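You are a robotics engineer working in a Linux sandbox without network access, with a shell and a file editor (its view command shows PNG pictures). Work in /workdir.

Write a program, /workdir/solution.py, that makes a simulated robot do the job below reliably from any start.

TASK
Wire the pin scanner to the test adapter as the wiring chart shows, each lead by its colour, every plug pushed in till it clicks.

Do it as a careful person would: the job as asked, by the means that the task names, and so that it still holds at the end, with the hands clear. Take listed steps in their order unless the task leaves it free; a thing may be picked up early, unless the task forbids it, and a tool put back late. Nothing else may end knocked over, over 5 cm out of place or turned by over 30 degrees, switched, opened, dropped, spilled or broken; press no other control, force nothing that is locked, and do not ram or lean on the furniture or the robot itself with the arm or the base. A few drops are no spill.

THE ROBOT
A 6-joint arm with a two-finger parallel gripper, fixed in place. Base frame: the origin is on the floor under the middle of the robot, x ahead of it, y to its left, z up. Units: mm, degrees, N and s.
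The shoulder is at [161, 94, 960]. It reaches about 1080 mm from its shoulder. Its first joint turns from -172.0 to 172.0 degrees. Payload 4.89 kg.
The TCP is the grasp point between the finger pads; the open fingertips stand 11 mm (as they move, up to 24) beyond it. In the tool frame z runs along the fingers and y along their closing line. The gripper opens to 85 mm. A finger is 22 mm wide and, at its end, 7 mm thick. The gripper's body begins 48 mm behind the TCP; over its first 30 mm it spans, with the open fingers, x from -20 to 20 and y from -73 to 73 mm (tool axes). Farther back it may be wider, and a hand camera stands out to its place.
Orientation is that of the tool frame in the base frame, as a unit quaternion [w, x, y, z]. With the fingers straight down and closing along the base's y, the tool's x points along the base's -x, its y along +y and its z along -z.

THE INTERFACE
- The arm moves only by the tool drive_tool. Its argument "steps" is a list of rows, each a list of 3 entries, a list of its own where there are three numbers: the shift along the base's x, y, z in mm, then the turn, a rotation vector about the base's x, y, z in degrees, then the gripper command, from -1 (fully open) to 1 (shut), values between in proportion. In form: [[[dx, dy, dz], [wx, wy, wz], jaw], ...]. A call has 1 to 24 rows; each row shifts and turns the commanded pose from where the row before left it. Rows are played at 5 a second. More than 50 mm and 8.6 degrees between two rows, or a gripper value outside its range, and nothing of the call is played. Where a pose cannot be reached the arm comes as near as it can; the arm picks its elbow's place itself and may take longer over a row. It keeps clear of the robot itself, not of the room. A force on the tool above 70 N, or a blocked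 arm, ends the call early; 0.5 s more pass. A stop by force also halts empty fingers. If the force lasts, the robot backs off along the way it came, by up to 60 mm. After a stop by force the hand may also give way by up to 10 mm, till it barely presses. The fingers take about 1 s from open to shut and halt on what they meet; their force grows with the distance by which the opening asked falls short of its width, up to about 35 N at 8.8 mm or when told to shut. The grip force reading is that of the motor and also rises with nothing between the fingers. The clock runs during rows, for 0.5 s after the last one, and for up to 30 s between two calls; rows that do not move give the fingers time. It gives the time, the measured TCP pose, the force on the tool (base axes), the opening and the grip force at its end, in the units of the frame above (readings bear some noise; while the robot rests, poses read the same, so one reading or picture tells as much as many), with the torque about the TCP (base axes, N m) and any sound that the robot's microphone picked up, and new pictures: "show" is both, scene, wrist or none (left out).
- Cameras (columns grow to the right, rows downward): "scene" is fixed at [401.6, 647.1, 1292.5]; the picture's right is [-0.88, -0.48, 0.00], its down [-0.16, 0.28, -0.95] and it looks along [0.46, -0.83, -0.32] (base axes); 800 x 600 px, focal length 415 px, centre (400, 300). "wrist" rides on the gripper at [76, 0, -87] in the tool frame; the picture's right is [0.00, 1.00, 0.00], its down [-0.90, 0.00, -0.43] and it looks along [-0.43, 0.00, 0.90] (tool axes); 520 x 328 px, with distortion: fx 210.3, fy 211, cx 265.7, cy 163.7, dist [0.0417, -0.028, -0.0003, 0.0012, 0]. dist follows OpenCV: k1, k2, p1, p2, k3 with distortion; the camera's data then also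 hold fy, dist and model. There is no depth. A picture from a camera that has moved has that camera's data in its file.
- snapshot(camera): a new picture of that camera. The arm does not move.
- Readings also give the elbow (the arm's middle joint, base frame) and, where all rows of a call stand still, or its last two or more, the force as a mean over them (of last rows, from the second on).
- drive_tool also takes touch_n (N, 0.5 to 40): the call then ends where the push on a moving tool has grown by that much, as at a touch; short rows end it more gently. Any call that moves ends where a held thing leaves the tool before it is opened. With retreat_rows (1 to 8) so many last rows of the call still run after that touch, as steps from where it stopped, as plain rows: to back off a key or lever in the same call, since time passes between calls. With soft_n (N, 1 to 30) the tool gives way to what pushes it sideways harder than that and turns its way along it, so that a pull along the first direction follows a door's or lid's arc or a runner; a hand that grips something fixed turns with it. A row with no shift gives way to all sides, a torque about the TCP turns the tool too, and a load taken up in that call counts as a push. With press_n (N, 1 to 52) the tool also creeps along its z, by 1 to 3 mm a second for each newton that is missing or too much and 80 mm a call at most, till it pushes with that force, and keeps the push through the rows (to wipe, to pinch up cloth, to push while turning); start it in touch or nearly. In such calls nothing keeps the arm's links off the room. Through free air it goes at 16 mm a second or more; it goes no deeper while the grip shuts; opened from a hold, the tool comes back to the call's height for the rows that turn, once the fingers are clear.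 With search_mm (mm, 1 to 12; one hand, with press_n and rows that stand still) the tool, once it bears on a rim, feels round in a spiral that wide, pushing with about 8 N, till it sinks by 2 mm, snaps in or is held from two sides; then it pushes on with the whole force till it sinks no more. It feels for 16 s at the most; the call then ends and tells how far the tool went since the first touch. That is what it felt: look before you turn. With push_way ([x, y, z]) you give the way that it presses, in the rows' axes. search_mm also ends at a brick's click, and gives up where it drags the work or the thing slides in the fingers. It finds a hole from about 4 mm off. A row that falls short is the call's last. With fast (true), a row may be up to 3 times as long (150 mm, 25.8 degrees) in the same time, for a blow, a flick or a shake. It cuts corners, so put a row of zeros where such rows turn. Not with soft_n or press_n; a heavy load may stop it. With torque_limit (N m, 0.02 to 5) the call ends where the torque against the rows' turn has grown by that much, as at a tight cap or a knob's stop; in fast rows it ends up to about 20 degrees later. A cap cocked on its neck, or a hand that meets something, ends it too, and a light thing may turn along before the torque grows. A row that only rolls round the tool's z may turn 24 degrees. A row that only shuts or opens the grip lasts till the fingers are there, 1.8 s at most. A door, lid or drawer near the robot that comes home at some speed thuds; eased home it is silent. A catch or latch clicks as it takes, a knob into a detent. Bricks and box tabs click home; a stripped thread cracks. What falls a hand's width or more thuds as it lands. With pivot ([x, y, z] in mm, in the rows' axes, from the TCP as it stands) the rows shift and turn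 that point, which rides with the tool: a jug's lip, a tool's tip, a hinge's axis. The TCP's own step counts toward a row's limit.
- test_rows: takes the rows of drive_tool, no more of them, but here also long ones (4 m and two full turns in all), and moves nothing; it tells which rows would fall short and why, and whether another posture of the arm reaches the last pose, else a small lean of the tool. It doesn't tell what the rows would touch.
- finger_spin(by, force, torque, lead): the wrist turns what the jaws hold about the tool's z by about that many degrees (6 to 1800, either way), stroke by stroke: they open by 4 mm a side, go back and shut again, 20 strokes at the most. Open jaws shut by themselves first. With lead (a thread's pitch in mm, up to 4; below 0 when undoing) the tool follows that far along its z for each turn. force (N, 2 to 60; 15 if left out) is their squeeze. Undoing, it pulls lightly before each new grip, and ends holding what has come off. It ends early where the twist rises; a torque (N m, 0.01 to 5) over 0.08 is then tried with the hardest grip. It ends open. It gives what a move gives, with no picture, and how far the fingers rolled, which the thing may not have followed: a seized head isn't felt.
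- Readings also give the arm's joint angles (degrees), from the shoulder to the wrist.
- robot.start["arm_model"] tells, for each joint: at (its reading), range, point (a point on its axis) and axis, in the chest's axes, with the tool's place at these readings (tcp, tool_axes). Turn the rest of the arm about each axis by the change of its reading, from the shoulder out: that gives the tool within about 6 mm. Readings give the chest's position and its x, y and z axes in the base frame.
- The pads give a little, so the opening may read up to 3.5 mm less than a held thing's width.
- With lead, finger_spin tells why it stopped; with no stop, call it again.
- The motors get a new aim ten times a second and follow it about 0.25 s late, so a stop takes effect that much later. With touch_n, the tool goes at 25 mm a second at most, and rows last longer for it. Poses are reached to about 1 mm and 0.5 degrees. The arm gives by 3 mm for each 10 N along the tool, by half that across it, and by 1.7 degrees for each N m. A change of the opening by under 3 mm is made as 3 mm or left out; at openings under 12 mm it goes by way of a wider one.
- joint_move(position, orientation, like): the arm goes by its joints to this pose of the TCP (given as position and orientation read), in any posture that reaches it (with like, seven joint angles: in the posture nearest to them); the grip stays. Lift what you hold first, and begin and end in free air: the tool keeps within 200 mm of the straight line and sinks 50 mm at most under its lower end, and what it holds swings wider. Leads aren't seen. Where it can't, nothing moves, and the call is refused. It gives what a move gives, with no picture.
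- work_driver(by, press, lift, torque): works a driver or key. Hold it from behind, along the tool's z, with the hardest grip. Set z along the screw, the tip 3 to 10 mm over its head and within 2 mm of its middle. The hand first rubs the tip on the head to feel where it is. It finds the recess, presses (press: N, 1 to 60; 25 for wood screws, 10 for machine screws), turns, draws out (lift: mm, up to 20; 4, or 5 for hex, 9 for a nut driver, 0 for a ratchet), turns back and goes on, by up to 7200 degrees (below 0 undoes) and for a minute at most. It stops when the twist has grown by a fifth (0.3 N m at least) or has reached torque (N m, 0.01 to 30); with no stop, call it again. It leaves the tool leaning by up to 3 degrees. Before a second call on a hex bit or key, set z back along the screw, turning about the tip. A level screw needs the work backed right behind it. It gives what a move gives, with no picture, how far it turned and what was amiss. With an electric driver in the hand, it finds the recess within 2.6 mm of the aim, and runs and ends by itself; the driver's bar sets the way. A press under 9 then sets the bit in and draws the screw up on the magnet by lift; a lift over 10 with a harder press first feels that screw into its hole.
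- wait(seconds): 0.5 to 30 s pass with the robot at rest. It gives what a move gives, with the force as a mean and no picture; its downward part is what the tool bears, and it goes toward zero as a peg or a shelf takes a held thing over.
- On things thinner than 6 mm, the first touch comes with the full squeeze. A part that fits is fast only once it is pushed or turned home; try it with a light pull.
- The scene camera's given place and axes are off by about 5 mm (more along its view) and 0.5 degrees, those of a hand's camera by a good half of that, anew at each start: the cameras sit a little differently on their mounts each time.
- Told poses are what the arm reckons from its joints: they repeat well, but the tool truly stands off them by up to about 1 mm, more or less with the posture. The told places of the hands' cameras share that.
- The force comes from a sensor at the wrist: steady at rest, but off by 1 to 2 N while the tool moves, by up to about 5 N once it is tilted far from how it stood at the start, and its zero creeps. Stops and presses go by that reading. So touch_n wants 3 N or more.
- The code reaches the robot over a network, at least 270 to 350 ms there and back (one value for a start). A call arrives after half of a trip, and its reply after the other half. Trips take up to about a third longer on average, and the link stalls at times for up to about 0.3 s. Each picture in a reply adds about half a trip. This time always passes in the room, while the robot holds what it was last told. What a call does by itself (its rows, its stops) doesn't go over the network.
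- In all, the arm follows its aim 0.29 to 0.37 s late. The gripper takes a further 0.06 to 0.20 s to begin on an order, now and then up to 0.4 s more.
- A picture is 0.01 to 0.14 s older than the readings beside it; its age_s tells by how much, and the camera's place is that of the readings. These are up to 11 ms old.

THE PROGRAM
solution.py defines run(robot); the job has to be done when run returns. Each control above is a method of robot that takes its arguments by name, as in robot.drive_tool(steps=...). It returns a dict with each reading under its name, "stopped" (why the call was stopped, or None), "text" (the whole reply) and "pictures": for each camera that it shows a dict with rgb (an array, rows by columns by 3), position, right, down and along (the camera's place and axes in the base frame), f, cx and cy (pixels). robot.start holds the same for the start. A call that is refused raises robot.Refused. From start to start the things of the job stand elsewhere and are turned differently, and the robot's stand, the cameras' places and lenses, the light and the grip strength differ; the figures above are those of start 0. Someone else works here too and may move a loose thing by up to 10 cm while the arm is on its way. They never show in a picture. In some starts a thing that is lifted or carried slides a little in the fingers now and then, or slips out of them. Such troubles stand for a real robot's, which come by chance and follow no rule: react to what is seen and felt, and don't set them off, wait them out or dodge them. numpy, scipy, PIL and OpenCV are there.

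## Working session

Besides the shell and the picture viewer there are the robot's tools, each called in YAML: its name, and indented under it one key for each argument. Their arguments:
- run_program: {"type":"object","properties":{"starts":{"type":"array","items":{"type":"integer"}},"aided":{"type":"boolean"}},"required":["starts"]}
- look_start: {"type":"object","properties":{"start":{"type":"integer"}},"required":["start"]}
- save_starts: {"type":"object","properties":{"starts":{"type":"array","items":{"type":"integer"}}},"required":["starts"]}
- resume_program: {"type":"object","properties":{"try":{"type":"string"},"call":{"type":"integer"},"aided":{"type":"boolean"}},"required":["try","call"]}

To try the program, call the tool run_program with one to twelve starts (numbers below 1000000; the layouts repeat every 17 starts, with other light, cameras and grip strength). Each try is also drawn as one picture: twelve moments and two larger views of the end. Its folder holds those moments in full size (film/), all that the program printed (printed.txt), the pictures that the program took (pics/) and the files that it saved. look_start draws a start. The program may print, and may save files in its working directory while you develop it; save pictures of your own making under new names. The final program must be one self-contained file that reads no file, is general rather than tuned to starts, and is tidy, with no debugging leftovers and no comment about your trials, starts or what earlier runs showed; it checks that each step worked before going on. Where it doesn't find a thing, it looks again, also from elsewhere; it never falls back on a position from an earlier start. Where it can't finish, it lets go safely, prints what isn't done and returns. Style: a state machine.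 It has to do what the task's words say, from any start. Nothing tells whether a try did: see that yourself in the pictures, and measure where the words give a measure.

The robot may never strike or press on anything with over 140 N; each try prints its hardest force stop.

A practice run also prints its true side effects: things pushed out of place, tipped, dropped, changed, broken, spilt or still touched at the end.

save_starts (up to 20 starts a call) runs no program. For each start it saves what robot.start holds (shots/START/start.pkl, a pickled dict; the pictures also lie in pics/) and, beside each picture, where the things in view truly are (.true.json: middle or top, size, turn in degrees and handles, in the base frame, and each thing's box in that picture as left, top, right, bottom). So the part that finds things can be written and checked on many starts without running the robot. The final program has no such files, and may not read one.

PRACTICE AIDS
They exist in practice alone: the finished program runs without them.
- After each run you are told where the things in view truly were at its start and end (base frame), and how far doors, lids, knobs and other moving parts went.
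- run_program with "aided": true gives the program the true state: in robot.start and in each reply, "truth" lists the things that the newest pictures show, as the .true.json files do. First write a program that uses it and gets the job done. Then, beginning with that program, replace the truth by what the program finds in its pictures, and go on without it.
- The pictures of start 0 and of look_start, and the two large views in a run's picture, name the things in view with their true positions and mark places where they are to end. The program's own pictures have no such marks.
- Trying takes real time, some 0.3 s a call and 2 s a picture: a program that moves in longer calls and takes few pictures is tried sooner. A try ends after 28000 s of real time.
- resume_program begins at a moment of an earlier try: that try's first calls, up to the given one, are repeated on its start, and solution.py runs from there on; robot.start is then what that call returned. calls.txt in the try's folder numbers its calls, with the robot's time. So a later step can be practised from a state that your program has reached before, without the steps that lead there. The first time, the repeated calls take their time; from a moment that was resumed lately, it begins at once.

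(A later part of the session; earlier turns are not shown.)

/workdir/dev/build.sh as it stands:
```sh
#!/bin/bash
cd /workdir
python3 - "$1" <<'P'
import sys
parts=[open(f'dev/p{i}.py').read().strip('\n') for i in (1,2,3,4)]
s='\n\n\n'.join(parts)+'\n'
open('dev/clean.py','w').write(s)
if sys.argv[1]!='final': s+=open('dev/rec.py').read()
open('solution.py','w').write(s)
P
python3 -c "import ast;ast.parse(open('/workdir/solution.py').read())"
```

```bash
cd /workdir && sed -n 420,880p dev/clean.py
```

```text
        def part(front, back):
            rim = view.project(np.r_[self.ring(*front), self.ring(*back)])
            hull = rim[cv2.convexHull(rim.astype(np.float32), returnPoints=False)[:, 0]]
            edges = np.roll(hull, -1, 0) - hull
            normals = edges[:, ::-1] * [1, -1] / (np.linalg.norm(edges, axis=1)[:, None] + 1e-9)
            return (pixels @ normals.T - (hull * normals).sum(1)).max(1)

        distance = np.min([part((BARREL_HALF, BARREL_RADIUS - 0.2), (-BARREL_HALF, BARREL_RADIUS - 0.2)),
                           part((-BARREL_HALF, 4.5), (SLEEVE_END, 2.7)),
                           part((SLEEVE_END, CABLE_RADIUS), (SLEEVE_END - 14, CABLE_RADIUS))], 0)
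        if (view.centre - self.centre) @ self.axis > BARREL_HALF + 10:
            distance = np.maximum(distance, -part((COLLAR_END, 5.8), (BARREL_HALF, 5.8)))
        return distance


class LeadView:
    """A view split into the leads' colours, with the pixels where no loose lead can be seen."""

    def __init__(self, view, boxes=(), seated=()):
        self.view = view
        hidden = hand_shadow(view)
        for box in boxes:
            fill_hull(hidden, view.project(box.edges()))
        for plug in seated:
            fill_hull(hidden, view.project(np.r_[plug.ring(COLLAR_END, 8), plug.ring(-18, 8)]))
        hidden[[0, -1]] = hidden[:, [0, -1]] = 1
        self.visible = 1 - cv2.dilate(hidden, np.ones((5, 5), np.uint8)).astype(np.float32)
        self.tints = {colour: view.tint(colour) * self.visible for colour in COLOURS}


def fit_plug(guess, scenes, spread):
    """Fit a plug's outline to the views; spread is the doubt in (x, y, z, yaw, pitch)."""
    patches, obscured = [], []
    for scene in scenes:
        zone = np.zeros(scene.visible.shape, np.uint8)
        fill_hull(zone, scene.view.project(np.r_[guess.ring(21, 12), guess.ring(-19, 12),
                                                 guess.ring(-31, 5)]))
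        others = sum(tint for colour, tint in scene.tints.items() if colour != guess.colour)
        covered = cv2.dilate((others > 0.3).astype(np.uint8), np.ones((3, 3), np.uint8))
        rows, cols = np.nonzero(zone * scene.visible * (1 - covered))
        ends = guess.centre + np.array([[[-20.0], [-6.0], [16.0]]]) * guess.axis
        if len(rows) > 60 and scene.view.sample(scene.visible, ends).mean() > 0.6:
            tint = scene.tints[guess.colour][rows, cols]
            full = max(0.95 * np.percentile(tint, 88), 0.75)
            patches.append((scene.view, np.c_[cols, rows].astype(float), np.minimum(tint / full, 1)))
            obscured.append(covered[zone > 0].mean())
    if not patches:
        return None

    def posed(x):
        return Plug(guess.colour, guess.centre + x[:3], wrap(guess.yaw + x[3]), guess.pitch + x[4])

    def cover(x):
        return np.concatenate([0.5 - 0.5 * np.tanh(posed(x).outline_distance(view, pixels) - 0.7 * np.tanh(x[5]))
                               for view, pixels, _ in patches])

    seen = np.concatenate([tint for _, _, tint in patches])
    x = least_squares(lambda x: np.r_[(cover(x) - seen) / 0.8, x[:5] / spread, x[5] / 0.4],
                      np.zeros(6), method="lm", ftol=1e-4, max_nfev=140).x
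    plug, drawn = posed(x), cover(x)
    plug.misfit = float(np.sum((drawn - seen) ** 2) / (drawn.sum() + 1) + 0.2 * np.mean(obscured))
    return plug


def plug_candidates(scene, colour, height):
    """Places and headings where a view shows something like a barrel lying at this height."""
    view = scene.view
    reach = 1.25 * (view.centre[2] - height)
    steps = np.arange(-reach, reach)
    origin = np.array([*view.centre[:2], height])
    solid = np.clip((scene.tints[colour] - 0.4) / 0.4, 0, 1)
    flat = view.sample(solid, plane_grid(origin, np.eye(3)[1], np.eye(3)[0], steps, steps))
    mass = cv2.GaussianBlur(flat, (0, 0), 6)
    spots = np.argwhere((mass > 0.42) & (mass < 0.93) & (mass == ndimage.maximum_filter(mass, 15)))

    inside = [(a, b) for a in range(-12, 13, 4) for b in (-4.5, 0, 4.5)]
    tail = [(a, 0) for a in range(-36, -16, 3)]
    outside = ([(a, b) for a in range(-12, 13, 6) for b in (-12, 12)]
               + [(a, b) for a in (21, 24, 27) for b in (-3, 0, 3)]
               + [(a, b) for a in (-26, -30, -34) for b in (-7, 7)])
    probes = np.array(inside + tail + outside, float)
    weights = np.concatenate([np.full(len(group), share / len(group))
                              for group, share in ((inside, 0.7), (tail, 0.3), (outside, -1.0))])
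    trials = np.array(list(product(range(0, 360, 8), range(-9, 10, 3), (-2, 0, 2))), float)
    turn = np.exp(1j * np.radians(trials[:, 0]))
    shift = turn * (trials[:, 1] + 1j * trials[:, 2])
    pattern = shift[:, None] + turn[:, None] * (probes[:, 0] + 1j * probes[:, 1])
    found = []
    for row, col in spots:
        scores = ndimage.map_coordinates(flat, [row + pattern.real, col + pattern.imag], order=1) @ weights
        best = np.argmax(scores)
        if scores[best] > 0.45:
            offset = [steps[row] + shift[best].real, steps[col] + shift[best].imag, 0]
            rank = scores[best] - 0.3 * np.linalg.norm(offset) / reach
            found.append((rank, Plug(colour, origin + offset, wrap(trials[best, 0]))))
    return found


def find_plugs(scenes, colour, table, count):
    """The clearest loose plugs of a colour that the views show, up to this count."""
    guesses = [found for scene in scenes for found in plug_candidates(scene, colour, table + BARREL_RADIUS)]
    plugs = []

    def is_new(plug):
        return all(np.linalg.norm(plug.centre - other.centre) > 12 for other in plugs)

    for _, guess in sorted(guesses, key=lambda found: -found[0])[:14]:
        if is_new(guess) and sum(plug.misfit < 0.06 for plug in plugs) < count:
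            plug = fit_plug(guess, scenes, np.array([10, 10, 2, 15, 8]))
            if plug and plug.misfit < 0.2 and is_new(plug):
                plugs.append(plug)
    return sorted(plugs, key=lambda plug: plug.misfit)[:count]


def trace_cable(scenes, colour, table, plugs):
    """Points along the middle of a cable, with heights from where the views agree."""
    ridges, gaps = [], []
    for scene in scenes:
        mask = (scene.tints[colour] > 0.35).astype(np.uint8)
        count, labels, stats, _ = cv2.connectedComponentsWithStats(mask)
        depth = cv2.distanceTransform(mask, cv2.DIST_L2, 5)
        widest = 16 * scene.view.lens[0, 0] / (scene.view.centre[2] - table)
        slender = (stats[:, cv2.CC_STAT_AREA] > 25) & (ndimage.maximum(depth, labels, range(count)) < widest)
        ridge = (mask > 0) & slender[labels] & (depth > ndimage.maximum_filter(depth, 3) - 0.45)
        known = np.zeros_like(mask)
        for plug in plugs:
            if plug.colour == colour:
                fill_hull(known, scene.view.project(np.r_[plug.ring(PIN_END, 9), plug.ring(-18, 9)]))
        ridges.append(np.argwhere(ridge & (known == 0))[:, ::-1])
        gaps.append(cv2.distanceTransform(1 - ridge.astype(np.uint8), cv2.DIST_L2, 5))
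    heights = np.arange(CABLE_RADIUS, 64, 1.5)
    points = [np.zeros((0, 3))]
    for scene, ridge in zip(scenes, ridges):
        if not len(ridge):
            continue
        rays = scene.view.rays(ridge)
        rays = rays[rays[:, 2] < -0.55]
        if not len(rays):
            continue
        ranges = (table + heights[None, :] - scene.view.centre[2]) / rays[:, 2:]
        trial = scene.view.centre + ranges[..., None] * rays[:, None, :]
        cost = np.tile(0.04 * heights, (len(rays), 1))
        witnesses = np.zeros_like(cost)
        for other, gap in zip(scenes, gaps):
            if other is not scene:
                sees = other.view.sample(other.visible, trial) > 0.99
                miss = other.view.sample(gap, trial)
                cost += np.where(sees, np.clip(miss, 0.5, 6), 2.0)
                witnesses += sees * np.where(miss < 3, 1, -1)
        best = (np.arange(len(rays)), cost.argmin(1))
        points.append(trial[best][witnesses[best] >= 0])
    points = thin_out(np.concatenate(points), 1.5)
    return points[cKDTree(points).query_ball_point(points, 5.0, return_length=True) >= 5]


def thin_out(points, cell):
    return points[np.unique(np.round(points / cell), axis=0, return_index=True)[1]]


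def follow_cable(plug, points):
    """Points about 8 mm apart along a cable, from its plug on for as far as it can be made out."""
    path, way = [plug.tail], -plug.axis[:2]
    while len(path) < 40:
        offsets = points - path[-1]
        ranges, forward = np.linalg.norm(offsets[:, :2], axis=1), offsets[:, :2] @ way
        near = (ranges > 6) & (ranges < 32) & (np.abs(offsets[:, 2]) < 12 + 0.4 * ranges)
        ahead = near & (forward > 0.85 * ranges)
        if not ahead.any():
            ahead = near & (forward > 0.5 * ranges) & (ranges < 16)
        if not ahead.any():
            break
        path.append(np.median(points[ahead & (ranges < ranges[ahead].min() + 4)], axis=0))
        way = heading_vector(heading_of(path[-1] - path[-2]))[:2]


def hidden_plugs(colour, points):
    """A plug for each place where a traced cable stops."""
    flat = points[:, :2]
    leads = [point - flat[near].mean(0) for point, near in zip(flat, cKDTree(flat).query_ball_point(flat, 40))]
    plugs = []
    for lead, point in sorted(zip(leads, points), key=lambda pair: -np.linalg.norm(pair[0])):
        if np.linalg.norm(lead) > 16 and all(np.linalg.norm(plug.tail - point) > 40 for plug in plugs):
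            yaw = heading_of(lead)
            plugs.append(Plug(colour, point - SLEEVE_END * heading_vector(yaw), yaw, seen=False))
    return plugs


def table_depth(scenes, origin, yaw):
    """How far before the origin the table ends, or how far the views show it to go on."""
    ahead = np.arange(120.0, 400, 2)
    grid = plane_grid(origin, heading_vector(yaw + 90), -heading_vector(yaw), np.arange(-250.0, 251, 5), ahead)
    contrast, depth, shown_to = 0.08, None, 0.0
    for scene in scenes:
        shown = scene.view.sample(scene.visible, grid) > 0.99
        shade = ndimage.median_filter(np.log(scene.view.sample(scene.view.rgb, grid) + 5), (13, 1, 1))
        change = np.linalg.norm(shade[:-4] - shade[4:], axis=2) * shown[:-4] * shown[4:]
        lines = np.percentile(change, 40, axis=1)
        lines -= np.median(lines[lines > 0]) if lines.any() else 0
        if lines.max() > contrast:
            contrast, depth = lines.max(), ahead[2 + lines.argmax()]
        shown_to = ahead[shown.mean(1) > 0.6].max(initial=shown_to)
    return float(depth or shown_to)


# ---------------------------------------------------------------------------------- arm

class Arm:
    """Moves the tool and keeps the latest readings and all sounds heard."""

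    def __init__(self, robot):
        self.robot = robot
        self.reply = robot.start
        self.jaw = -1.0
        self.mount = np.zeros(6)
        self.sounds = ""
        self.shoulder = robot.start["chest position"] + np.dot(robot.start["arm_model"]["point"][0],
                                                               robot.start["chest axes"])
        first = View(robot.start, self.mount)
        self.eye = first.attitude.inv().apply(first.centre - first.tcp)
        gaze = first.attitude.inv().apply(first.axes[2])
        self.gaze_tilt = float(np.degrees(np.arctan2(-gaze[0], gaze[2])))

    @property
    def position(self):
        return pose_of(self.reply)[0]

    @property
    def attitude(self):
        return pose_of(self.reply)[1]

    @property
    def opening(self):
        return self.reply["grip_width"]

    def reaches(self, position, attitude):
        wrist = position - HAND_LENGTH * attitude.apply(UP)
        return np.linalg.norm(wrist - self.shoulder) < WRIST_REACH

    def wrist_turn(self, position, yaw):
        return abs(yaw - heading_of(position - self.shoulder))

    def is_at(self, position, attitude):
        turn = (attitude * self.attitude.inv()).magnitude()
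        return np.linalg.norm(position - self.position) < 4 and np.degrees(turn) < 3

    def heard(self, sound):
        """Whether this sound has come since the last time that it was asked for."""
        heard = sound in self.sounds
        self.sounds = self.sounds.replace(sound, "")
        return heard

    def drive(self, moves, **options):
        """Play (shift, turn) rows. True if nothing stopped them."""
        steps = [[[float(v) for v in shift], [float(v) for v in turn], self.jaw]
                 for shift, turn in moves]
        self.reply = self.robot.drive_tool(steps=steps, **options)
        self.sounds += str(self.reply.get("heard") or "")
        return not self.reply["stopped"]

    def rest(self, rows=2, **options):
        return self.drive([(np.zeros(3), np.zeros(3))] * rows, **options)

    def move(self, position, attitude=None, step=45.0, rest=0, show="none", **options):
        """Go in a straight line. True if nothing stopped the move."""
        shift = np.asarray(position, float) - self.position
        turn = np.zeros(3)
        if attitude is not None:
            turn = (attitude * self.attitude.inv()).as_rotvec(degrees=True)
        count = int(max(1, np.ceil(np.linalg.norm(shift) / step), np.ceil(np.linalg.norm(turn) / 8)))
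        moves = [(shift / count, turn / count)] * count + [(np.zeros(3), np.zeros(3))] * rest
        while len(moves) > 24:
            if not self.drive(moves[:24], **options):
                return False
            moves = moves[24:]
        return self.drive(moves, show=show, **options)

    def set_opening(self, width):
        """The opening that the fingers take up with the next rows."""
        self.jaw = float(np.clip(1 - 2 * width / 85, -1, 1))

    def view(self):
        if not self.reply.get("pictures", {}).get("wrist"):
            self.rest(1, show="wrist")
        return View(self.reply, self.mount)

    def look_at(self, target, distance, yaw, slant, above=15.0):
        """View the target along a line that leans from the vertical by slant, or more for reach.

        The target appears by the angle above clear of the picture's middle, away from the fingers.
        """
        for lean in slant + np.arange(0, 31, 3):
            sight = np.sin(np.radians(lean)) * heading_vector(yaw) - np.cos(np.radians(lean)) * UP
            attitude = hand_attitude(yaw, lean + above - self.gaze_tilt)
            height = distance * np.cos(np.radians(slant))
            position = target + sight * height / sight[2] - attitude.apply(self.eye)
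            if self.reaches(position, attitude) or lean > 70:
                break
        self.move(position, attitude, rest=2, show="wrist")
        return self.view()


# ----------------------------------------------------------------------------- planning

class Hold(Enum):
    FIRM = auto()  # deep and square on the barrel, fit to push the plug home
    LIGHT = auto()  # shallow or leaning on the barrel, only to move the plug to a free spot
    CABLE = auto()  # on the cable, to draw the plug out of a tight spot


@dataclass
class Grip:
    hold: Hold
    centre: np.ndarray  # what comes between the fingers
    floor: float  # the height of the fingers' lowest corner
    yaw: float
    tilt: float = 0.0
    roll: float = 0.0
    opening: float = OPENING

    @cached_property
    def attitude(self):
        return hand_attitude(self.yaw, self.tilt, self.roll)

    @cached_property
    def tcp(self):
        x, y, z = self.attitude.as_matrix().T
        tips = self.floor + 11 * abs(x[2]) + (self.opening / 2 + 7) * abs(y[2])
        return self.centre + z * ((tips - self.centre[2]) / z[2] - fingertip(self.opening))

    def clearance(self, balls, ignore=0):
        """The room between the hand, jaws' gap included, and all but the nearest few balls."""
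        x, y, z = ((balls[:, :3] - self.tcp) @ self.attitude.as_matrix()).T
        height = fingertip(self.opening) - z + balls[:, 3]
        width = self.opening / 2 + np.interp(height, (6, 24, 38, 46, 51, 94), (7, 14, 14, 29, 33, 55))
        depth = np.interp(height, (34, 38, 82, 86), (11, 19.5, 19.5, 38))
        room = np.maximum(np.maximum(np.abs(y) - width, np.abs(x) - depth) - balls[:, 3], 2 - height)
        return float(np.partition(np.r_[room, np.full(ignore + 1, 99.0)], ignore)[ignore])


def drape(start, start_way, end, end_way, length):
    """The curve that a cable of this length makes between two points that it leaves in given ways."""
    t = np.linspace(0, 1, 60)[:, None]
    for bulge in range(30, 1200, 30):
        curve = start + t * t * (3 - 2 * t) * (end - start) + bulge * t * (1 - t) * (
            (1 - t) * start_way + t * end_way)
        if path_length(curve) >= length:
            break
    return curve


def path_length(points):
    return float(np.linalg.norm(np.diff(points, axis=0), axis=1).sum())


def level_gaps(points, others):
    """For each point, how far the nearest of the others is from it when seen from above."""
    return cKDTree(others[:, :2]).query(points[..., :2])[0]


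class Rig:
    """The two boxes, the chart, and the ends that are plugged in. An end is (colour, box name)."""

    def __init__(self, boxes):
        self.boxes = boxes
        self.origin = np.mean([box.middle for box in boxes.values()], axis=0) - SOCKET_HEIGHT * UP
        self.table = float(self.origin[2])
        self.yaw = float(np.mean([box.yaw for box in boxes.values()]))
        self.inward, self.left = heading_vector(self.yaw), heading_vector(self.yaw + 90)
        self.chart = {}
        self.done = []

    def spot(self, ahead, aside, height=0.0):
        """The point so far in front of the boxes, to the left of their middle and over the table."""
        return self.origin - ahead * self.inward + aside * self.left + height * UP

    def ahead(self, points):
        return (self.origin - points) @ self.inward

    def aside(self, points):
        return (points - self.origin) @ self.left

    def home(self, end):
        """The plug of this end as it sits in its socket."""
        colour, name = end
        box = self.boxes[name]
        return Plug(colour, box.socket(self.chart[colour][name]) - COLLAR_END * box.inward, box.yaw)

    def seated(self, colour=None):
        return [self.home(end) for end in self.done if colour in (None, end[0])]

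    def scene(self, view):
        return LeadView(view, self.boxes.values(), self.seated())


class Bench:
    """The leads as a set of views shows them, and the ways to get at their plugs."""

    def __init__(self, views, rig, arm):
        self.rig, self.arm = rig, arm
        self.scenes = [rig.scene(view) for view in views]
        self.depth = table_depth(self.scenes, rig.origin, rig.yaw)
        self.loose, self.cables, self.complete = [], {}, True
        self.lacking = set()  # the colours of which a plug was not found
        for colour in COLOURS:
            seated = rig.seated(colour)
            found = find_plugs(self.scenes, colour, rig.table, 2 - len(seated))
            self.cables[colour] = trace_cable(self.scenes, colour, rig.table, found)
            self.loose += found
            if len(found + seated) < 2:
                self.lacking.add(colour)
            if colour in self.lacking or any(plug.misfit > 0.12 for plug in found):
                self.complete = False
                on_table = self.cables[colour][rig.ahead(self.cables[colour]) < self.depth - 10]
                self.loose += [plug for plug in hidden_plugs(colour, on_table)
                               if all(np.linalg.norm(plug.tail - known.tail) > 60 for known in found + seated)]
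        edges = np.concatenate([box.edges() for box in rig.boxes.values()])
        self.fixed = np.concatenate([np.c_[edges, np.zeros(len(edges))]]
                                    + [plug.balls() for plug in rig.seated()])

    def hangs(self, plug):
        return not plug.seen and self.rig.ahead(plug.tail) > self.depth - 25

    def end_for(self, plug):
        """The end that a loose plug is to be, so that its lead does not cross itself."""
        rig = self.rig
        free = [(plug.colour, name) for name in rig.boxes if (plug.colour, name) not in rig.done]
        for mate in self.loose:
            if mate.colour == plug.colour and mate is not plug and mate.seen:
                side = np.cross(plug.axis + mate.axis, plug.centre - mate.centre)[2]
                return max(free, key=lambda end: side * rig.aside(rig.home(end).centre))
        return min(free, key=lambda end: np.linalg.norm(rig.home(end).centre - plug.centre))

    def path(self, plug):
        return follow_cable(plug, self.cables[plug.colour])

    def clutter(self, plug, own_path):
        """Balls for all loose things but this plug and this stretch of its cable."""
        flatten = np.array([1, 1, 0.7])  # traced heights are less sure than places
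        balls = [other.balls() for other in self.loose if other.seen and other is not plug]
        for colour, points in self.cables.items():
            if colour == plug.colour:
                own = cKDTree(np.r_[plug.balls()[:, :3], own_path] * flatten)
                points = points[own.query(points * flatten)[0] > 10]
            balls.append(np.c_[points, np.full(len(points), CABLE_RADIUS)])
        return np.concatenate(balls)

    def allows(self, grip, room):
        return (self.arm.wrist_turn(grip.centre, grip.yaw) < WRIST_RANGE and abs(grip.yaw - self.rig.yaw) < 172
                and self.arm.reaches(grip.tcp + 90 * UP, grip.attitude) and grip.clearance(self.fixed) > room)

    def cable_places(self, plug, path):
        """Where a plug's cable may be held, as (cost, point, its heading there, the stretch held)."""
        for k in range(1, len(path) - 1):
            yield 0.6 * k, path[k], heading_of(path[k - 1] - path[k + 1]), path[:k + 7]
        points = self.cables[plug.colour]
        for point in thin_out(points[level_gaps(points, path) > 10], 25):
            stretch = points[np.linalg.norm(points - point, axis=1) < 14]
            middle = stretch.mean(0)
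            way = np.linalg.svd((stretch - middle)[:, :2])[2][0]
            if all(np.linalg.norm(middle - mate.tail) > 100 for mate in self.rig.seated(plug.colour)):
```

```bash
cd /workdir && sed -n 880,1320p dev/clean.py
```

```text
            if all(np.linalg.norm(middle - mate.tail) > 100 for mate in self.rig.seated(plug.colour)):
                yield 50 + 0.08 * np.linalg.norm(middle - plug.tail), middle, heading_of(way), stretch

    def grips(self, plug):
        """The grips that keep clear of the boxes and the seated plugs, as (cost, grip)."""
        table, path = self.rig.table, self.path(plug)
        options = []
        if plug.seen:
            clutter = self.clutter(plug, path[:7])
            covered = 30 * (np.sum(level_gaps(clutter, plug.balls()[2:]) < 4) > 2)
            tilt = TILT + plug.pitch - np.clip(plug.pitch, -8, 3)  # the hand leans along with a steep plug
            for along, opening, roll in product((0, -3, -6, 3), (OPENING, OPENING - 3), (0, -7, 7)):
                grip = Grip(Hold.FIRM, plug.centre + along * plug.axis, table, plug.yaw, tilt, roll, opening)
                cost = 0.3 * abs(along) + 0.5 * (OPENING - opening) + 0.7 * abs(roll) + 0.3 * abs(tilt - TILT)
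                options.append((cost + covered + 20 * (plug.pitch > 6), grip, clutter, 8.0))
            for along, roll, flip in product((0, -8, 8, -15, 15), (0, -9, 9, -14, 14, -18, 18), (0, 1)):
                grip = Grip(Hold.LIGHT, plug.centre + along * plug.axis, table + (0 if roll else 4),
                            wrap(plug.yaw + 180 * flip), 0, roll, OPENING - 2)
                options.append((10 + 0.2 * abs(along) + 0.3 * abs(roll) + 2 * flip + covered, grip, clutter, 3.0))
        for cost, point, yaw, stretch in self.cable_places(plug, path):
            if self.rig.ahead(point) < self.depth - 12:
                yaw = wrap(yaw + 180) if abs(wrap(yaw - self.rig.yaw)) > 100 else yaw
                grip = Grip(Hold.CABLE, point, max(table, point[2] - 12), yaw, opening=15.0)
                options.append((20 + cost, grip, self.clutter(plug, stretch), 4.0))
        return [(cost + weight * max(0, 2 - grip.clearance(clutter, ignore=1))
                 + 2 * max(0, 4 - grip.clearance(self.fixed)), grip)
                for cost, grip, clutter, weight in options if self.allows(grip, 1)]

    def burial(self, plug):
        """For each loose plug, how likely this plug's cable is to cover it once it is plugged in."""
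        home, path = self.rig.home(self.end_for(plug)), self.path(plug)
        curve = drape(home.tail, -home.axis, path[-1], heading_vector(heading_of(path[-2:][0] - path[-1])),
                      path_length(path))
        for mate in self.rig.seated(plug.colour):
            curve = drape(home.tail, -home.axis, mate.tail, -mate.axis, CABLE_LENGTH)
        centres = np.array([other.centre for other in self.loose])
        gaps = level_gaps(centres, curve) - 0.3 * np.maximum(0, 130 - self.rig.ahead(centres))
        return np.clip((45 - gaps) / 25, 0, 1) * [other is not plug and other.seen for other in self.loose]

    def underlies(self, plug):
        """For each loose plug, whether its lead lies on this plug's cable and may be flung off by it."""
        path = self.path(plug)
        if len(path) < 2 or not self.rig.seated(plug.colour):
            return [False] * len(self.loose)
        line = np.linspace(path[:-1], path[1:], 8)
        return [any(scene.view.sample(scene.tints[other.colour] - scene.tints[plug.colour], line).max() > 0.9
                    for scene in self.scenes) for other in self.loose]

    def choices(self):
        """All grips as (cost, plug, grip). Plugs about to be boxed in, covered or to fall cost least."""
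        burials = np.array([self.burial(plug) * plug.seen for plug in self.loose])
        under = np.array([np.multiply(self.underlies(plug), plug.seen) for plug in self.loose])
        for i, plug in enumerate(self.loose):
            if plug.seen:
                delay = 0.15 * self.rig.ahead(plug.centre) + 300 * max(0, plug.misfit - 0.07)
                delay += 20 * burials[i].sum() - 6 * burials[:, i].sum()
                delay += 25 * under[i].any() - 20 * under[:, i].any()
                if not self.rig.seated(plug.colour):
                    delay += 0.05 * np.linalg.norm(self.rig.home(self.end_for(plug)).centre - plug.centre) - 10
                elif self.rig.ahead(plug.centre + PIN_END * plug.axis) > self.depth - 15:
                    delay -= 50
            elif self.hangs(plug) and self.rig.seated(plug.colour):
                delay = -40 if plug.colour in self.lacking else 60
            else:
                delay = 50 if plug.colour in self.lacking else 80
            for cost, grip in self.grips(plug):
                yield cost + delay, plug, grip

    def free_spot(self, plug, grip, least):
        """Where to take this grip so that the plug lies in the open, at least so far from here."""
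        rig, path = self.rig, self.path(plug)
        clutter = self.clutter(plug, path[:25])
        if grip.hold is Hold.CABLE:
            slack = 0.5 * (grip.centre - plug.tail) * [1, 1, 0]
            pull = heading_of(grip.centre - plug.centre)
            moves = [(length * heading_vector(pull + angle), 0)
                     for length, angle in product((45, 65, 90), range(-75, 76, 25))]
        else:
            slack = np.zeros(3)
            places = product(np.arange(70, self.depth - 60, 20), range(-320, 321, 20))
            shifts = [rig.spot(ahead, aside, plug.centre[2] - rig.table) - plug.centre for ahead, aside in places]
            moves = product(shifts, range(-90, 91, 30))

        def outcome(shift, turn):
            moved = replace(grip, centre=grip.centre + shift + slack, yaw=grip.yaw + turn)
            after = Grip(Hold.FIRM, plug.centre + shift, rig.table, wrap(plug.yaw + turn), TILT)
            line = after.centre + np.array([[22], [-30], [-50]]) * heading_vector(after.yaw)
            room = min(after.clearance(clutter, ignore=1), after.clearance(self.fixed) - 5,
                       level_gaps(line, clutter).min())
            kink = abs(wrap(heading_of(after.centre - path[:20][-1]) - after.yaw))
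            cost = 0.06 * np.linalg.norm(shift) + 0.02 * abs(turn) + 0.08 * kink + max(0, 18 - room)
            cost += 0.3 * max(0, self.arm.wrist_turn(after.centre, after.yaw) - 115)
            cost += 0.3 * max(0, least - np.linalg.norm(shift))
            for ahead in (rig.ahead(grip.centre + shift), rig.ahead(after.centre)):
                cost += 0.4 * max(0, 70 - ahead, ahead - self.depth + 60)
            for mate in rig.seated(plug.colour):
                span = np.linalg.norm(moved.centre - mate.tail) + np.linalg.norm(grip.centre - plug.tail)
                cost += max(0, span - 0.82 * CABLE_LENGTH)
            return cost + 1000 * (not self.allows(moved, 4)), moved

        return min((outcome(*move) for move in moves), key=lambda rated: rated[0])[1]


# ------------------------------------------------------------------------ state machine

class State(Enum):
    FIND_BOXES = auto()
    READ_CHART = auto()
    SURVEY = auto()
    GRASP = auto()
    SET_DOWN = auto()
    HAUL_UP = auto()
    CARRY = auto()
    INSERT = auto()
    CHECK = auto()
    PUSH_HOME = auto()
    FINISH = auto()


class WiringJob:
    """Each state is the method of the same name, and returns the state that follows."""

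    def __init__(self, robot):
        self.arm = Arm(robot)
        self.rig = self.bench = None
        self.plug = self.grip = self.end = None  # what is being worked on
        self.in_hand = None  # the middle of the held barrel, in the tool frame
        self.lean = TILT  # the hand's tilt that holds the plug level
        self.tried = []  # each (colour, grip) tried since the last click
        self.unsure = set()  # the seated ends that may have worked loose
        self.pushed = []  # the ends pushed again since the last click
        self.rounds = self.vain_looks = 0

    def run(self):
        state = State.FIND_BOXES
        while state:
            try:
                state = getattr(self, state.name.lower())()
            except self.arm.robot.Refused as refusal:
                print(f"The robot refused a move: {refusal}")
                state = None if state is State.FINISH else State.FINISH

    def find_boxes(self):
        """Look round for the boxes, then measure them."""
        arm = self.arm
        for reach, yaw in product((500, 350), (0, -35, 35)):
            arm.move(arm.shoulder + reach * heading_vector(yaw) + 120 * UP, hand_attitude(yaw, 30),
                     rest=2, show="wrist")
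            to_middle = Rotation.from_euler("z", yaw, degrees=True).apply([-40, 130, -20])
            for place in spot_adapter(arm.view())[:2]:
                if np.linalg.norm(place - arm.shoulder) > 1250:
                    continue
                view = arm.look_at(place + to_middle, 300, yaw, 45)
                place = min(spot_adapter(view), key=lambda p: np.linalg.norm(p - place), default=place)
                boxes = find_boxes(view, place + to_middle, yaw)
                if len(boxes) == 2 and self.measure_boxes(view, boxes):
                    return State.READ_CHART
        print("The scanner and the adapter were not found.")
        return State.FINISH

    def measure_boxes(self, view, boxes):
        """View the sockets from several sides to fix their places and the camera's mount."""
        scanner, adapter = boxes["scanner"].middle, boxes["adapter"].middle
        yaw = heading_of(scanner - adapter) - 90
        if np.linalg.norm(scanner - adapter) > 400 or abs(wrap(yaw - boxes["scanner"].yaw)) > 25:
            return False
        looks = ((scanner, 190, yaw - 35, 58), (scanner, 190, yaw + 35, 45),
                 ((scanner + adapter) / 2, 220, yaw, 36, 5),
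                 (adapter, 190, yaw - 35, 45), (adapter, 190, yaw + 35, 58))
        views = [view] + [self.arm.look_at(*look) for look in looks]
        mount = self.arm.mount
        for reach in (9, 4):
            boxes, mount, sightings = adjust_rig(views, boxes, mount, reach)
        if sightings >= 10:
            self.rig, self.arm.mount = Rig(boxes), mount
        return sightings >= 10

    def read_chart(self):
        """Look for the chart behind the boxes until all its labels are clear."""
        rig = self.rig
        for aside, distance in ((0, 370), (0, 320), (-90, 370), (90, 370), (0, 480), (-220, 420), (220, 420)):
            view = self.arm.look_at(rig.spot(-270, aside, 133), distance, rig.yaw, 63)
            rows = find_chart_rows(view)
            rig.chart = rows and read_chart(view, rows)
            if rig.chart:
                return State.SURVEY
        print("The wiring chart could not be read.")
        return State.FINISH

    def survey(self):
        """Map the leads, and choose the next plug and how to grip it."""
        if len(self.rig.done) == 2 * len(COLOURS) or self.arm.heard("pop"):
            return State.CHECK
        self.rounds += 1
        if self.rounds > MOST_ROUNDS or self.vain_looks > 2:
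            return State.FINISH
        self.arm.set_opening(OPENING)
        views = self.look_down(((120, 150), (230, 70), (230, -70), (120, -150)))
        self.bench = Bench(views, self.rig, self.arm)
        if not self.bench.complete:
            views += self.look_down(((230, 280), (60, 0), (230, -280)))
            self.bench = Bench(views, self.rig, self.arm)

        def total(choice):
            cost, plug, grip = choice
            for colour, old in self.tried:
                if colour == plug.colour and old.hold is grip.hold:
                    cost += 12 if np.linalg.norm(old.centre - grip.centre) < 12 else 2
            return cost - 10 * (self.bench.end_for(plug) == self.end)

        best = min(self.bench.choices(), key=total, default=None)
        self.vain_looks = 0 if best else self.vain_looks + 1
        if not best:
            return State.SURVEY
        _, self.plug, self.grip = best
        self.end = self.bench.end_for(self.plug)
        return State.GRASP

    def look_down(self, places):
        """Views of the table from over these (ahead, aside), beginning on the hand's side."""
        rig = self.rig
        side = 1 if rig.aside(self.arm.position) > 0 else -1
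        return [self.arm.look_at(rig.spot(ahead, side * aside), 255 + 30 * self.vain_looks, rig.yaw, 0, 20)
                for ahead, aside in places]

    def grasp(self):
        """Hover to see that the plug is still there, go down, shut, and feel what is held."""
        arm, plug, grip = self.arm, self.plug, self.grip
        self.tried.append((plug.colour, grip))
        arm.set_opening(grip.opening)
        back = -hand_attitude(grip.yaw, 0, grip.roll).apply(UP)
        arm.move(self.over(grip.tcp + 40 * back), grip.attitude)
        arm.move(grip.tcp + 40 * back, grip.attitude, step=20, rest=2, show="wrist")
        if grip.hold is not Hold.CABLE:
            plug = self.plug_below()
        if not plug or not arm.is_at(grip.tcp + 40 * back, grip.attitude):
            self.rise()
            return State.SURVEY
        grip = replace(grip, centre=grip.centre + plug.centre - self.plug.centre,
                       yaw=grip.yaw + wrap(plug.yaw - self.plug.yaw))
        if arm.move(grip.tcp + 8 * back, grip.attitude, step=5, touch_n=5):
            arm.move(grip.tcp - 3 * (grip.floor <= self.rig.table) * UP, grip.attitude, step=2, touch_n=4)
        short = arm.position[2] - grip.tcp[2]
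        if short > 7:
            self.rise()
            return State.SURVEY
        arm.set_opening(0)
        arm.rest(3)
        if not 2 < arm.opening < 17:
            self.let_go(grip.opening)
            return State.SURVEY
        if grip.hold is not Hold.FIRM or short > 3.5 or not self.holds_barrel():
            return State.HAUL_UP if self.bench.hangs(plug) and self.rig.seated(plug.colour) else State.SET_DOWN
        resting = self.rig.table + BARREL_RADIUS + BARREL_HALF * max(0, abs(plug.axis[2]) - 0.02)
        centre = [*plug.centre[:2], max(resting, plug.centre[2] - 1)]
        self.in_hand = arm.attitude.inv().apply(centre - arm.position) * [1, 0, 1]
        self.lean = grip.tilt - (0 if 0 < plug.pitch < 4 else plug.pitch)
        return State.CARRY

    def plug_below(self):
        """The chosen plug as the hovering camera refines it; None if it has moved."""
        scene = self.rig.scene(self.arm.view())
        plug = fit_plug(self.plug, [scene], np.array([4, 4, 0.3, 6, 1]))
        if (not plug or plug.misfit > 0.2 or np.linalg.norm(plug.centre - self.plug.centre) > 5
                or abs(wrap(plug.yaw - self.plug.yaw)) > 10):
            return None
        joint = fit_plug(plug, self.bench.scenes + [scene], np.array([10, 10, 5, 15, 20])) or plug
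        along = (joint.centre - plug.centre) @ plug.axis
        return replace(plug, centre=plug.centre + along * plug.axis, pitch=joint.pitch)

    def set_down(self):
        """Take what is held to a free spot and leave it there."""
        arm = self.arm
        repeats = sum(colour == self.plug.colour and old.hold is self.grip.hold for colour, old in self.tried) - 1
        spot = self.bench.free_spot(self.plug, self.grip, min(65 * repeats, 120))
        if self.grip.hold is Hold.CABLE:
            if self.tug(arm.position + 20 * UP, limit=6):
                self.tug(spot.tcp + 20 * UP)
                overhang = max(0, self.rig.ahead(arm.position) - self.bench.depth + 40)
                arm.move(arm.position + overhang * self.rig.inward - 16 * UP, step=5, touch_n=4)
        else:
            self.rise(CARRY_HEIGHT)
            arm.move(self.over(spot.tcp, CARRY_HEIGHT), spot.attitude, step=15)
            arm.move(spot.tcp + 30 * UP, spot.attitude, step=15)
            arm.move(spot.tcp + 2 * UP, spot.attitude, step=4, touch_n=4)
        room = spot.clearance(self.bench.fixed) - np.linalg.norm(arm.position - spot.tcp)
        self.let_go(spot.opening + np.clip(2 * room, 0, 18))
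        return State.SURVEY

    def haul_up(self):
        """Swing the held cable up about its seated plug, till the other plug is back on the table."""
        arm, rig = self.arm, self.rig
        anchor = rig.seated(self.plug.colour)[0].tail + FINGERTIP * UP
        start = arm.position
        length = np.linalg.norm(start - anchor)
        outward = heading_vector(heading_of(start - anchor))
        for angle in range(30, 121, 15):
            swing = np.radians(angle)
            place = anchor + 0.85 * length * (np.cos(swing) * outward + np.sin(swing) * UP)
            attitude = hand_attitude(rig.yaw, 0.3 * angle)
            if arm.reaches(place, attitude):
                self.tug(place, attitude)
            if length + np.linalg.norm(arm.position - start) > CABLE_LENGTH + 60:
                break
        side = np.sign(rig.aside(anchor)) * rig.left
        self.tug(anchor + length * (0.55 * side - 0.5 * rig.inward), hand_attitude(rig.yaw))
        arm.move(self.over(arm.position, FINGERTIP + 6), step=5, touch_n=4)
        self.let_go(40)
        self.rise(1.5 * TRAVEL_HEIGHT)  # clear of any loop that stands up
        return State.SURVEY

    def carry(self):
        """Bring the plug before its socket. It is turned late, or its cable would swing off the table."""
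        arm, home = self.arm, self.rig.home(self.end)
        height = TRAVEL_HEIGHT if self.rig.seated(home.colour) else CARRY_HEIGHT
        before, attitude = self.lined_up(22)
        self.rise(height)
        for back, yaw in ((40, home.yaw + 0.7 * wrap(self.grip.yaw - home.yaw)), (5, home.yaw)):
            if self.holds_barrel():
                arm.move(self.over(before - back * home.axis, height), hand_attitude(yaw, TILT), step=15)
        if self.holds_barrel():
            arm.move(before, attitude, step=5, rest=1, show="wrist", touch_n=6)
        if arm.opening < 2:
            self.let_go()
            return State.SURVEY
        return State.INSERT if self.holds_barrel() and arm.is_at(before, attitude) else State.SET_DOWN

    def lined_up(self, gap, extra_lean=0.0):
        """The tool's pose that holds the plug level and short of home by this gap."""
        home = self.rig.home(self.end)
        attitude = hand_attitude(home.yaw, np.clip(self.lean + extra_lean, 4, 30))
        centre = self.over(home.centre - gap * home.axis, SOCKET_HEIGHT)
        return centre - attitude.apply(self.in_hand), attitude

    def insert(self):
        """Feel the pin into its hole and push till it clicks; if it jams, lean the hand another way."""
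        arm, home = self.arm, self.rig.home(self.end)
        expected = replace(home, centre=arm.position + arm.attitude.apply(self.in_hand))
        held = fit_plug(expected, [LeadView(arm.view())], np.array([5, 5, 0.2, 3, 20]))
        if not held or held.misfit > 0.3:
            return State.SET_DOWN
        slid = (held.centre - expected.centre) @ home.axis
        if abs(slid) > 3:  # a slide forward and a slide upward look alike, so allow for half of each
            self.in_hand = self.in_hand + arm.attitude.inv().apply(slid / 2 * (home.axis + UP))
        if abs(held.pitch) > 5:
            self.lean -= held.pitch
        arm.heard("snap")
        for extra_lean in (2.5, 8, -4, 14):
            arm.move(*self.lined_up(13 + max(0, slid / 2), extra_lean), step=5, rest=1)
            arm.rest(10, press_n=PUSH, search_mm=5, push_way=home.axis.tolist())
            if arm.heard("snap"):
                self.rig.done.append(self.end)
                self.tried, self.pushed = [], []
                self.let_go()
                return State.SURVEY
            arm.move(arm.position - 15 * home.axis, step=5)
            if not self.holds_barrel():
                break
        return State.SET_DOWN

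    def check(self):
        """See that each plug that has clicked still sits in its socket, as deep as its neighbours."""
        rig = self.rig
        for name, box in rig.boxes.items():
            row = box.middle - COLLAR_END * box.inward
            scenes = [LeadView(self.arm.look_at(row + aside * box.left, 175, box.yaw, 12, 18), rig.boxes.values())
                      for aside in (40, -40)]
            depths = {}
            for end in [end for end in rig.done if end[1] == name]:
                home = rig.home(end)
                plug = fit_plug(home, scenes, np.array([4, 4, 0.5, 3, 1]))
                if plug and plug.misfit < 0.3 and np.linalg.norm(plug.centre - home.centre) < 10:
                    depths[end] = (plug.centre - home.centre) @ home.axis
                else:
                    rig.done.remove(end)
            for end, depth in depths.items():
                if max(0.3, *depths.values()) - depth > (1.4 if end in self.pushed else 0.7):
                    self.unsure.add(end)
        for end in rig.done:
            if end in self.unsure and self.pushed.count(end) < 3:
                self.end = end
                return State.PUSH_HOME
        return State.FINISH if len(rig.done) == 2 * len(COLOURS) else State.SURVEY

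    def push_home(self):
        """Grip a seated plug that may have worked loose, and push it in again."""
        arm, home = self.arm, self.rig.home(self.end)
        self.pushed.append(self.end)
        grip = Grip(Hold.FIRM, home.centre - 5 * home.axis, home.centre[2] - BARREL_RADIUS, home.yaw, TILT)
        arm.set_opening(grip.opening)
        arm.move(self.over(grip.tcp), grip.attitude)
        if arm.move(grip.tcp, grip.attitude, step=4, touch_n=4):
            arm.set_opening(0)
            arm.rest(3)
            if self.holds_barrel():
                arm.rest(10, press_n=PUSH, push_way=home.axis.tolist())
                self.unsure.discard(self.end)
        self.let_go()
        return State.CHECK

    def finish(self):
        """Leave the hand open and clear of the bench, and say what is not done."""
        if self.rig:
            self.let_go()
            self.arm.move(self.rig.spot(220, 0, 260), hand_attitude(self.rig.yaw))
        done = self.rig.done if self.rig else []
        open_ends = [end for end in product(COLOURS, LABELS) if end not in done or end in self.unsure]
        for colour, name in open_ends:
            fault = "may not be fully home" if (colour, name) in done else "is not plugged in"
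            print(f"Not done: the {colour} lead {fault} at the {name}.")
        if not open_ends:
            print("All plugs have clicked home.")

    # Small steps that several states share.

    def holds_barrel(self):
        return abs(self.arm.opening - 2 * BARREL_RADIUS) < 1.0

    def over(self, point, height=TRAVEL_HEIGHT):
        return np.array([*point[:2], self.rig.table + height])

    def rise(self, height=TRAVEL_HEIGHT):
        if self.arm.position[2] < self.rig.table + height - 5:
            self.arm.move(self.over(self.arm.position, height), step=15)

    def tug(self, position, attitude=None, limit=4.0):
        """Draw the held cable gently. A snag stops it, and may have loosened any seated plug."""
        free = self.arm.move(position, attitude, step=5, touch_n=limit)
        if not free:
            self.unsure.update(self.rig.done)
        return free

    def let_go(self, opening=OPENING):
        self.arm.set_opening(opening)
        self.arm.rest(2)
        self.rise()


def run(robot):
    WiringJob(robot).run()
```

```bash
cd /workdir && dev/build.sh final && cmp solution.py dev/clean.py && python3 -m pyflakes solution.py 2>/dev/null; grep -n "open(\|pickle\|import os\|truth" solution.py; tail -3 solution.py
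```

```text
def run(robot):
    WiringJob(robot).run()
```

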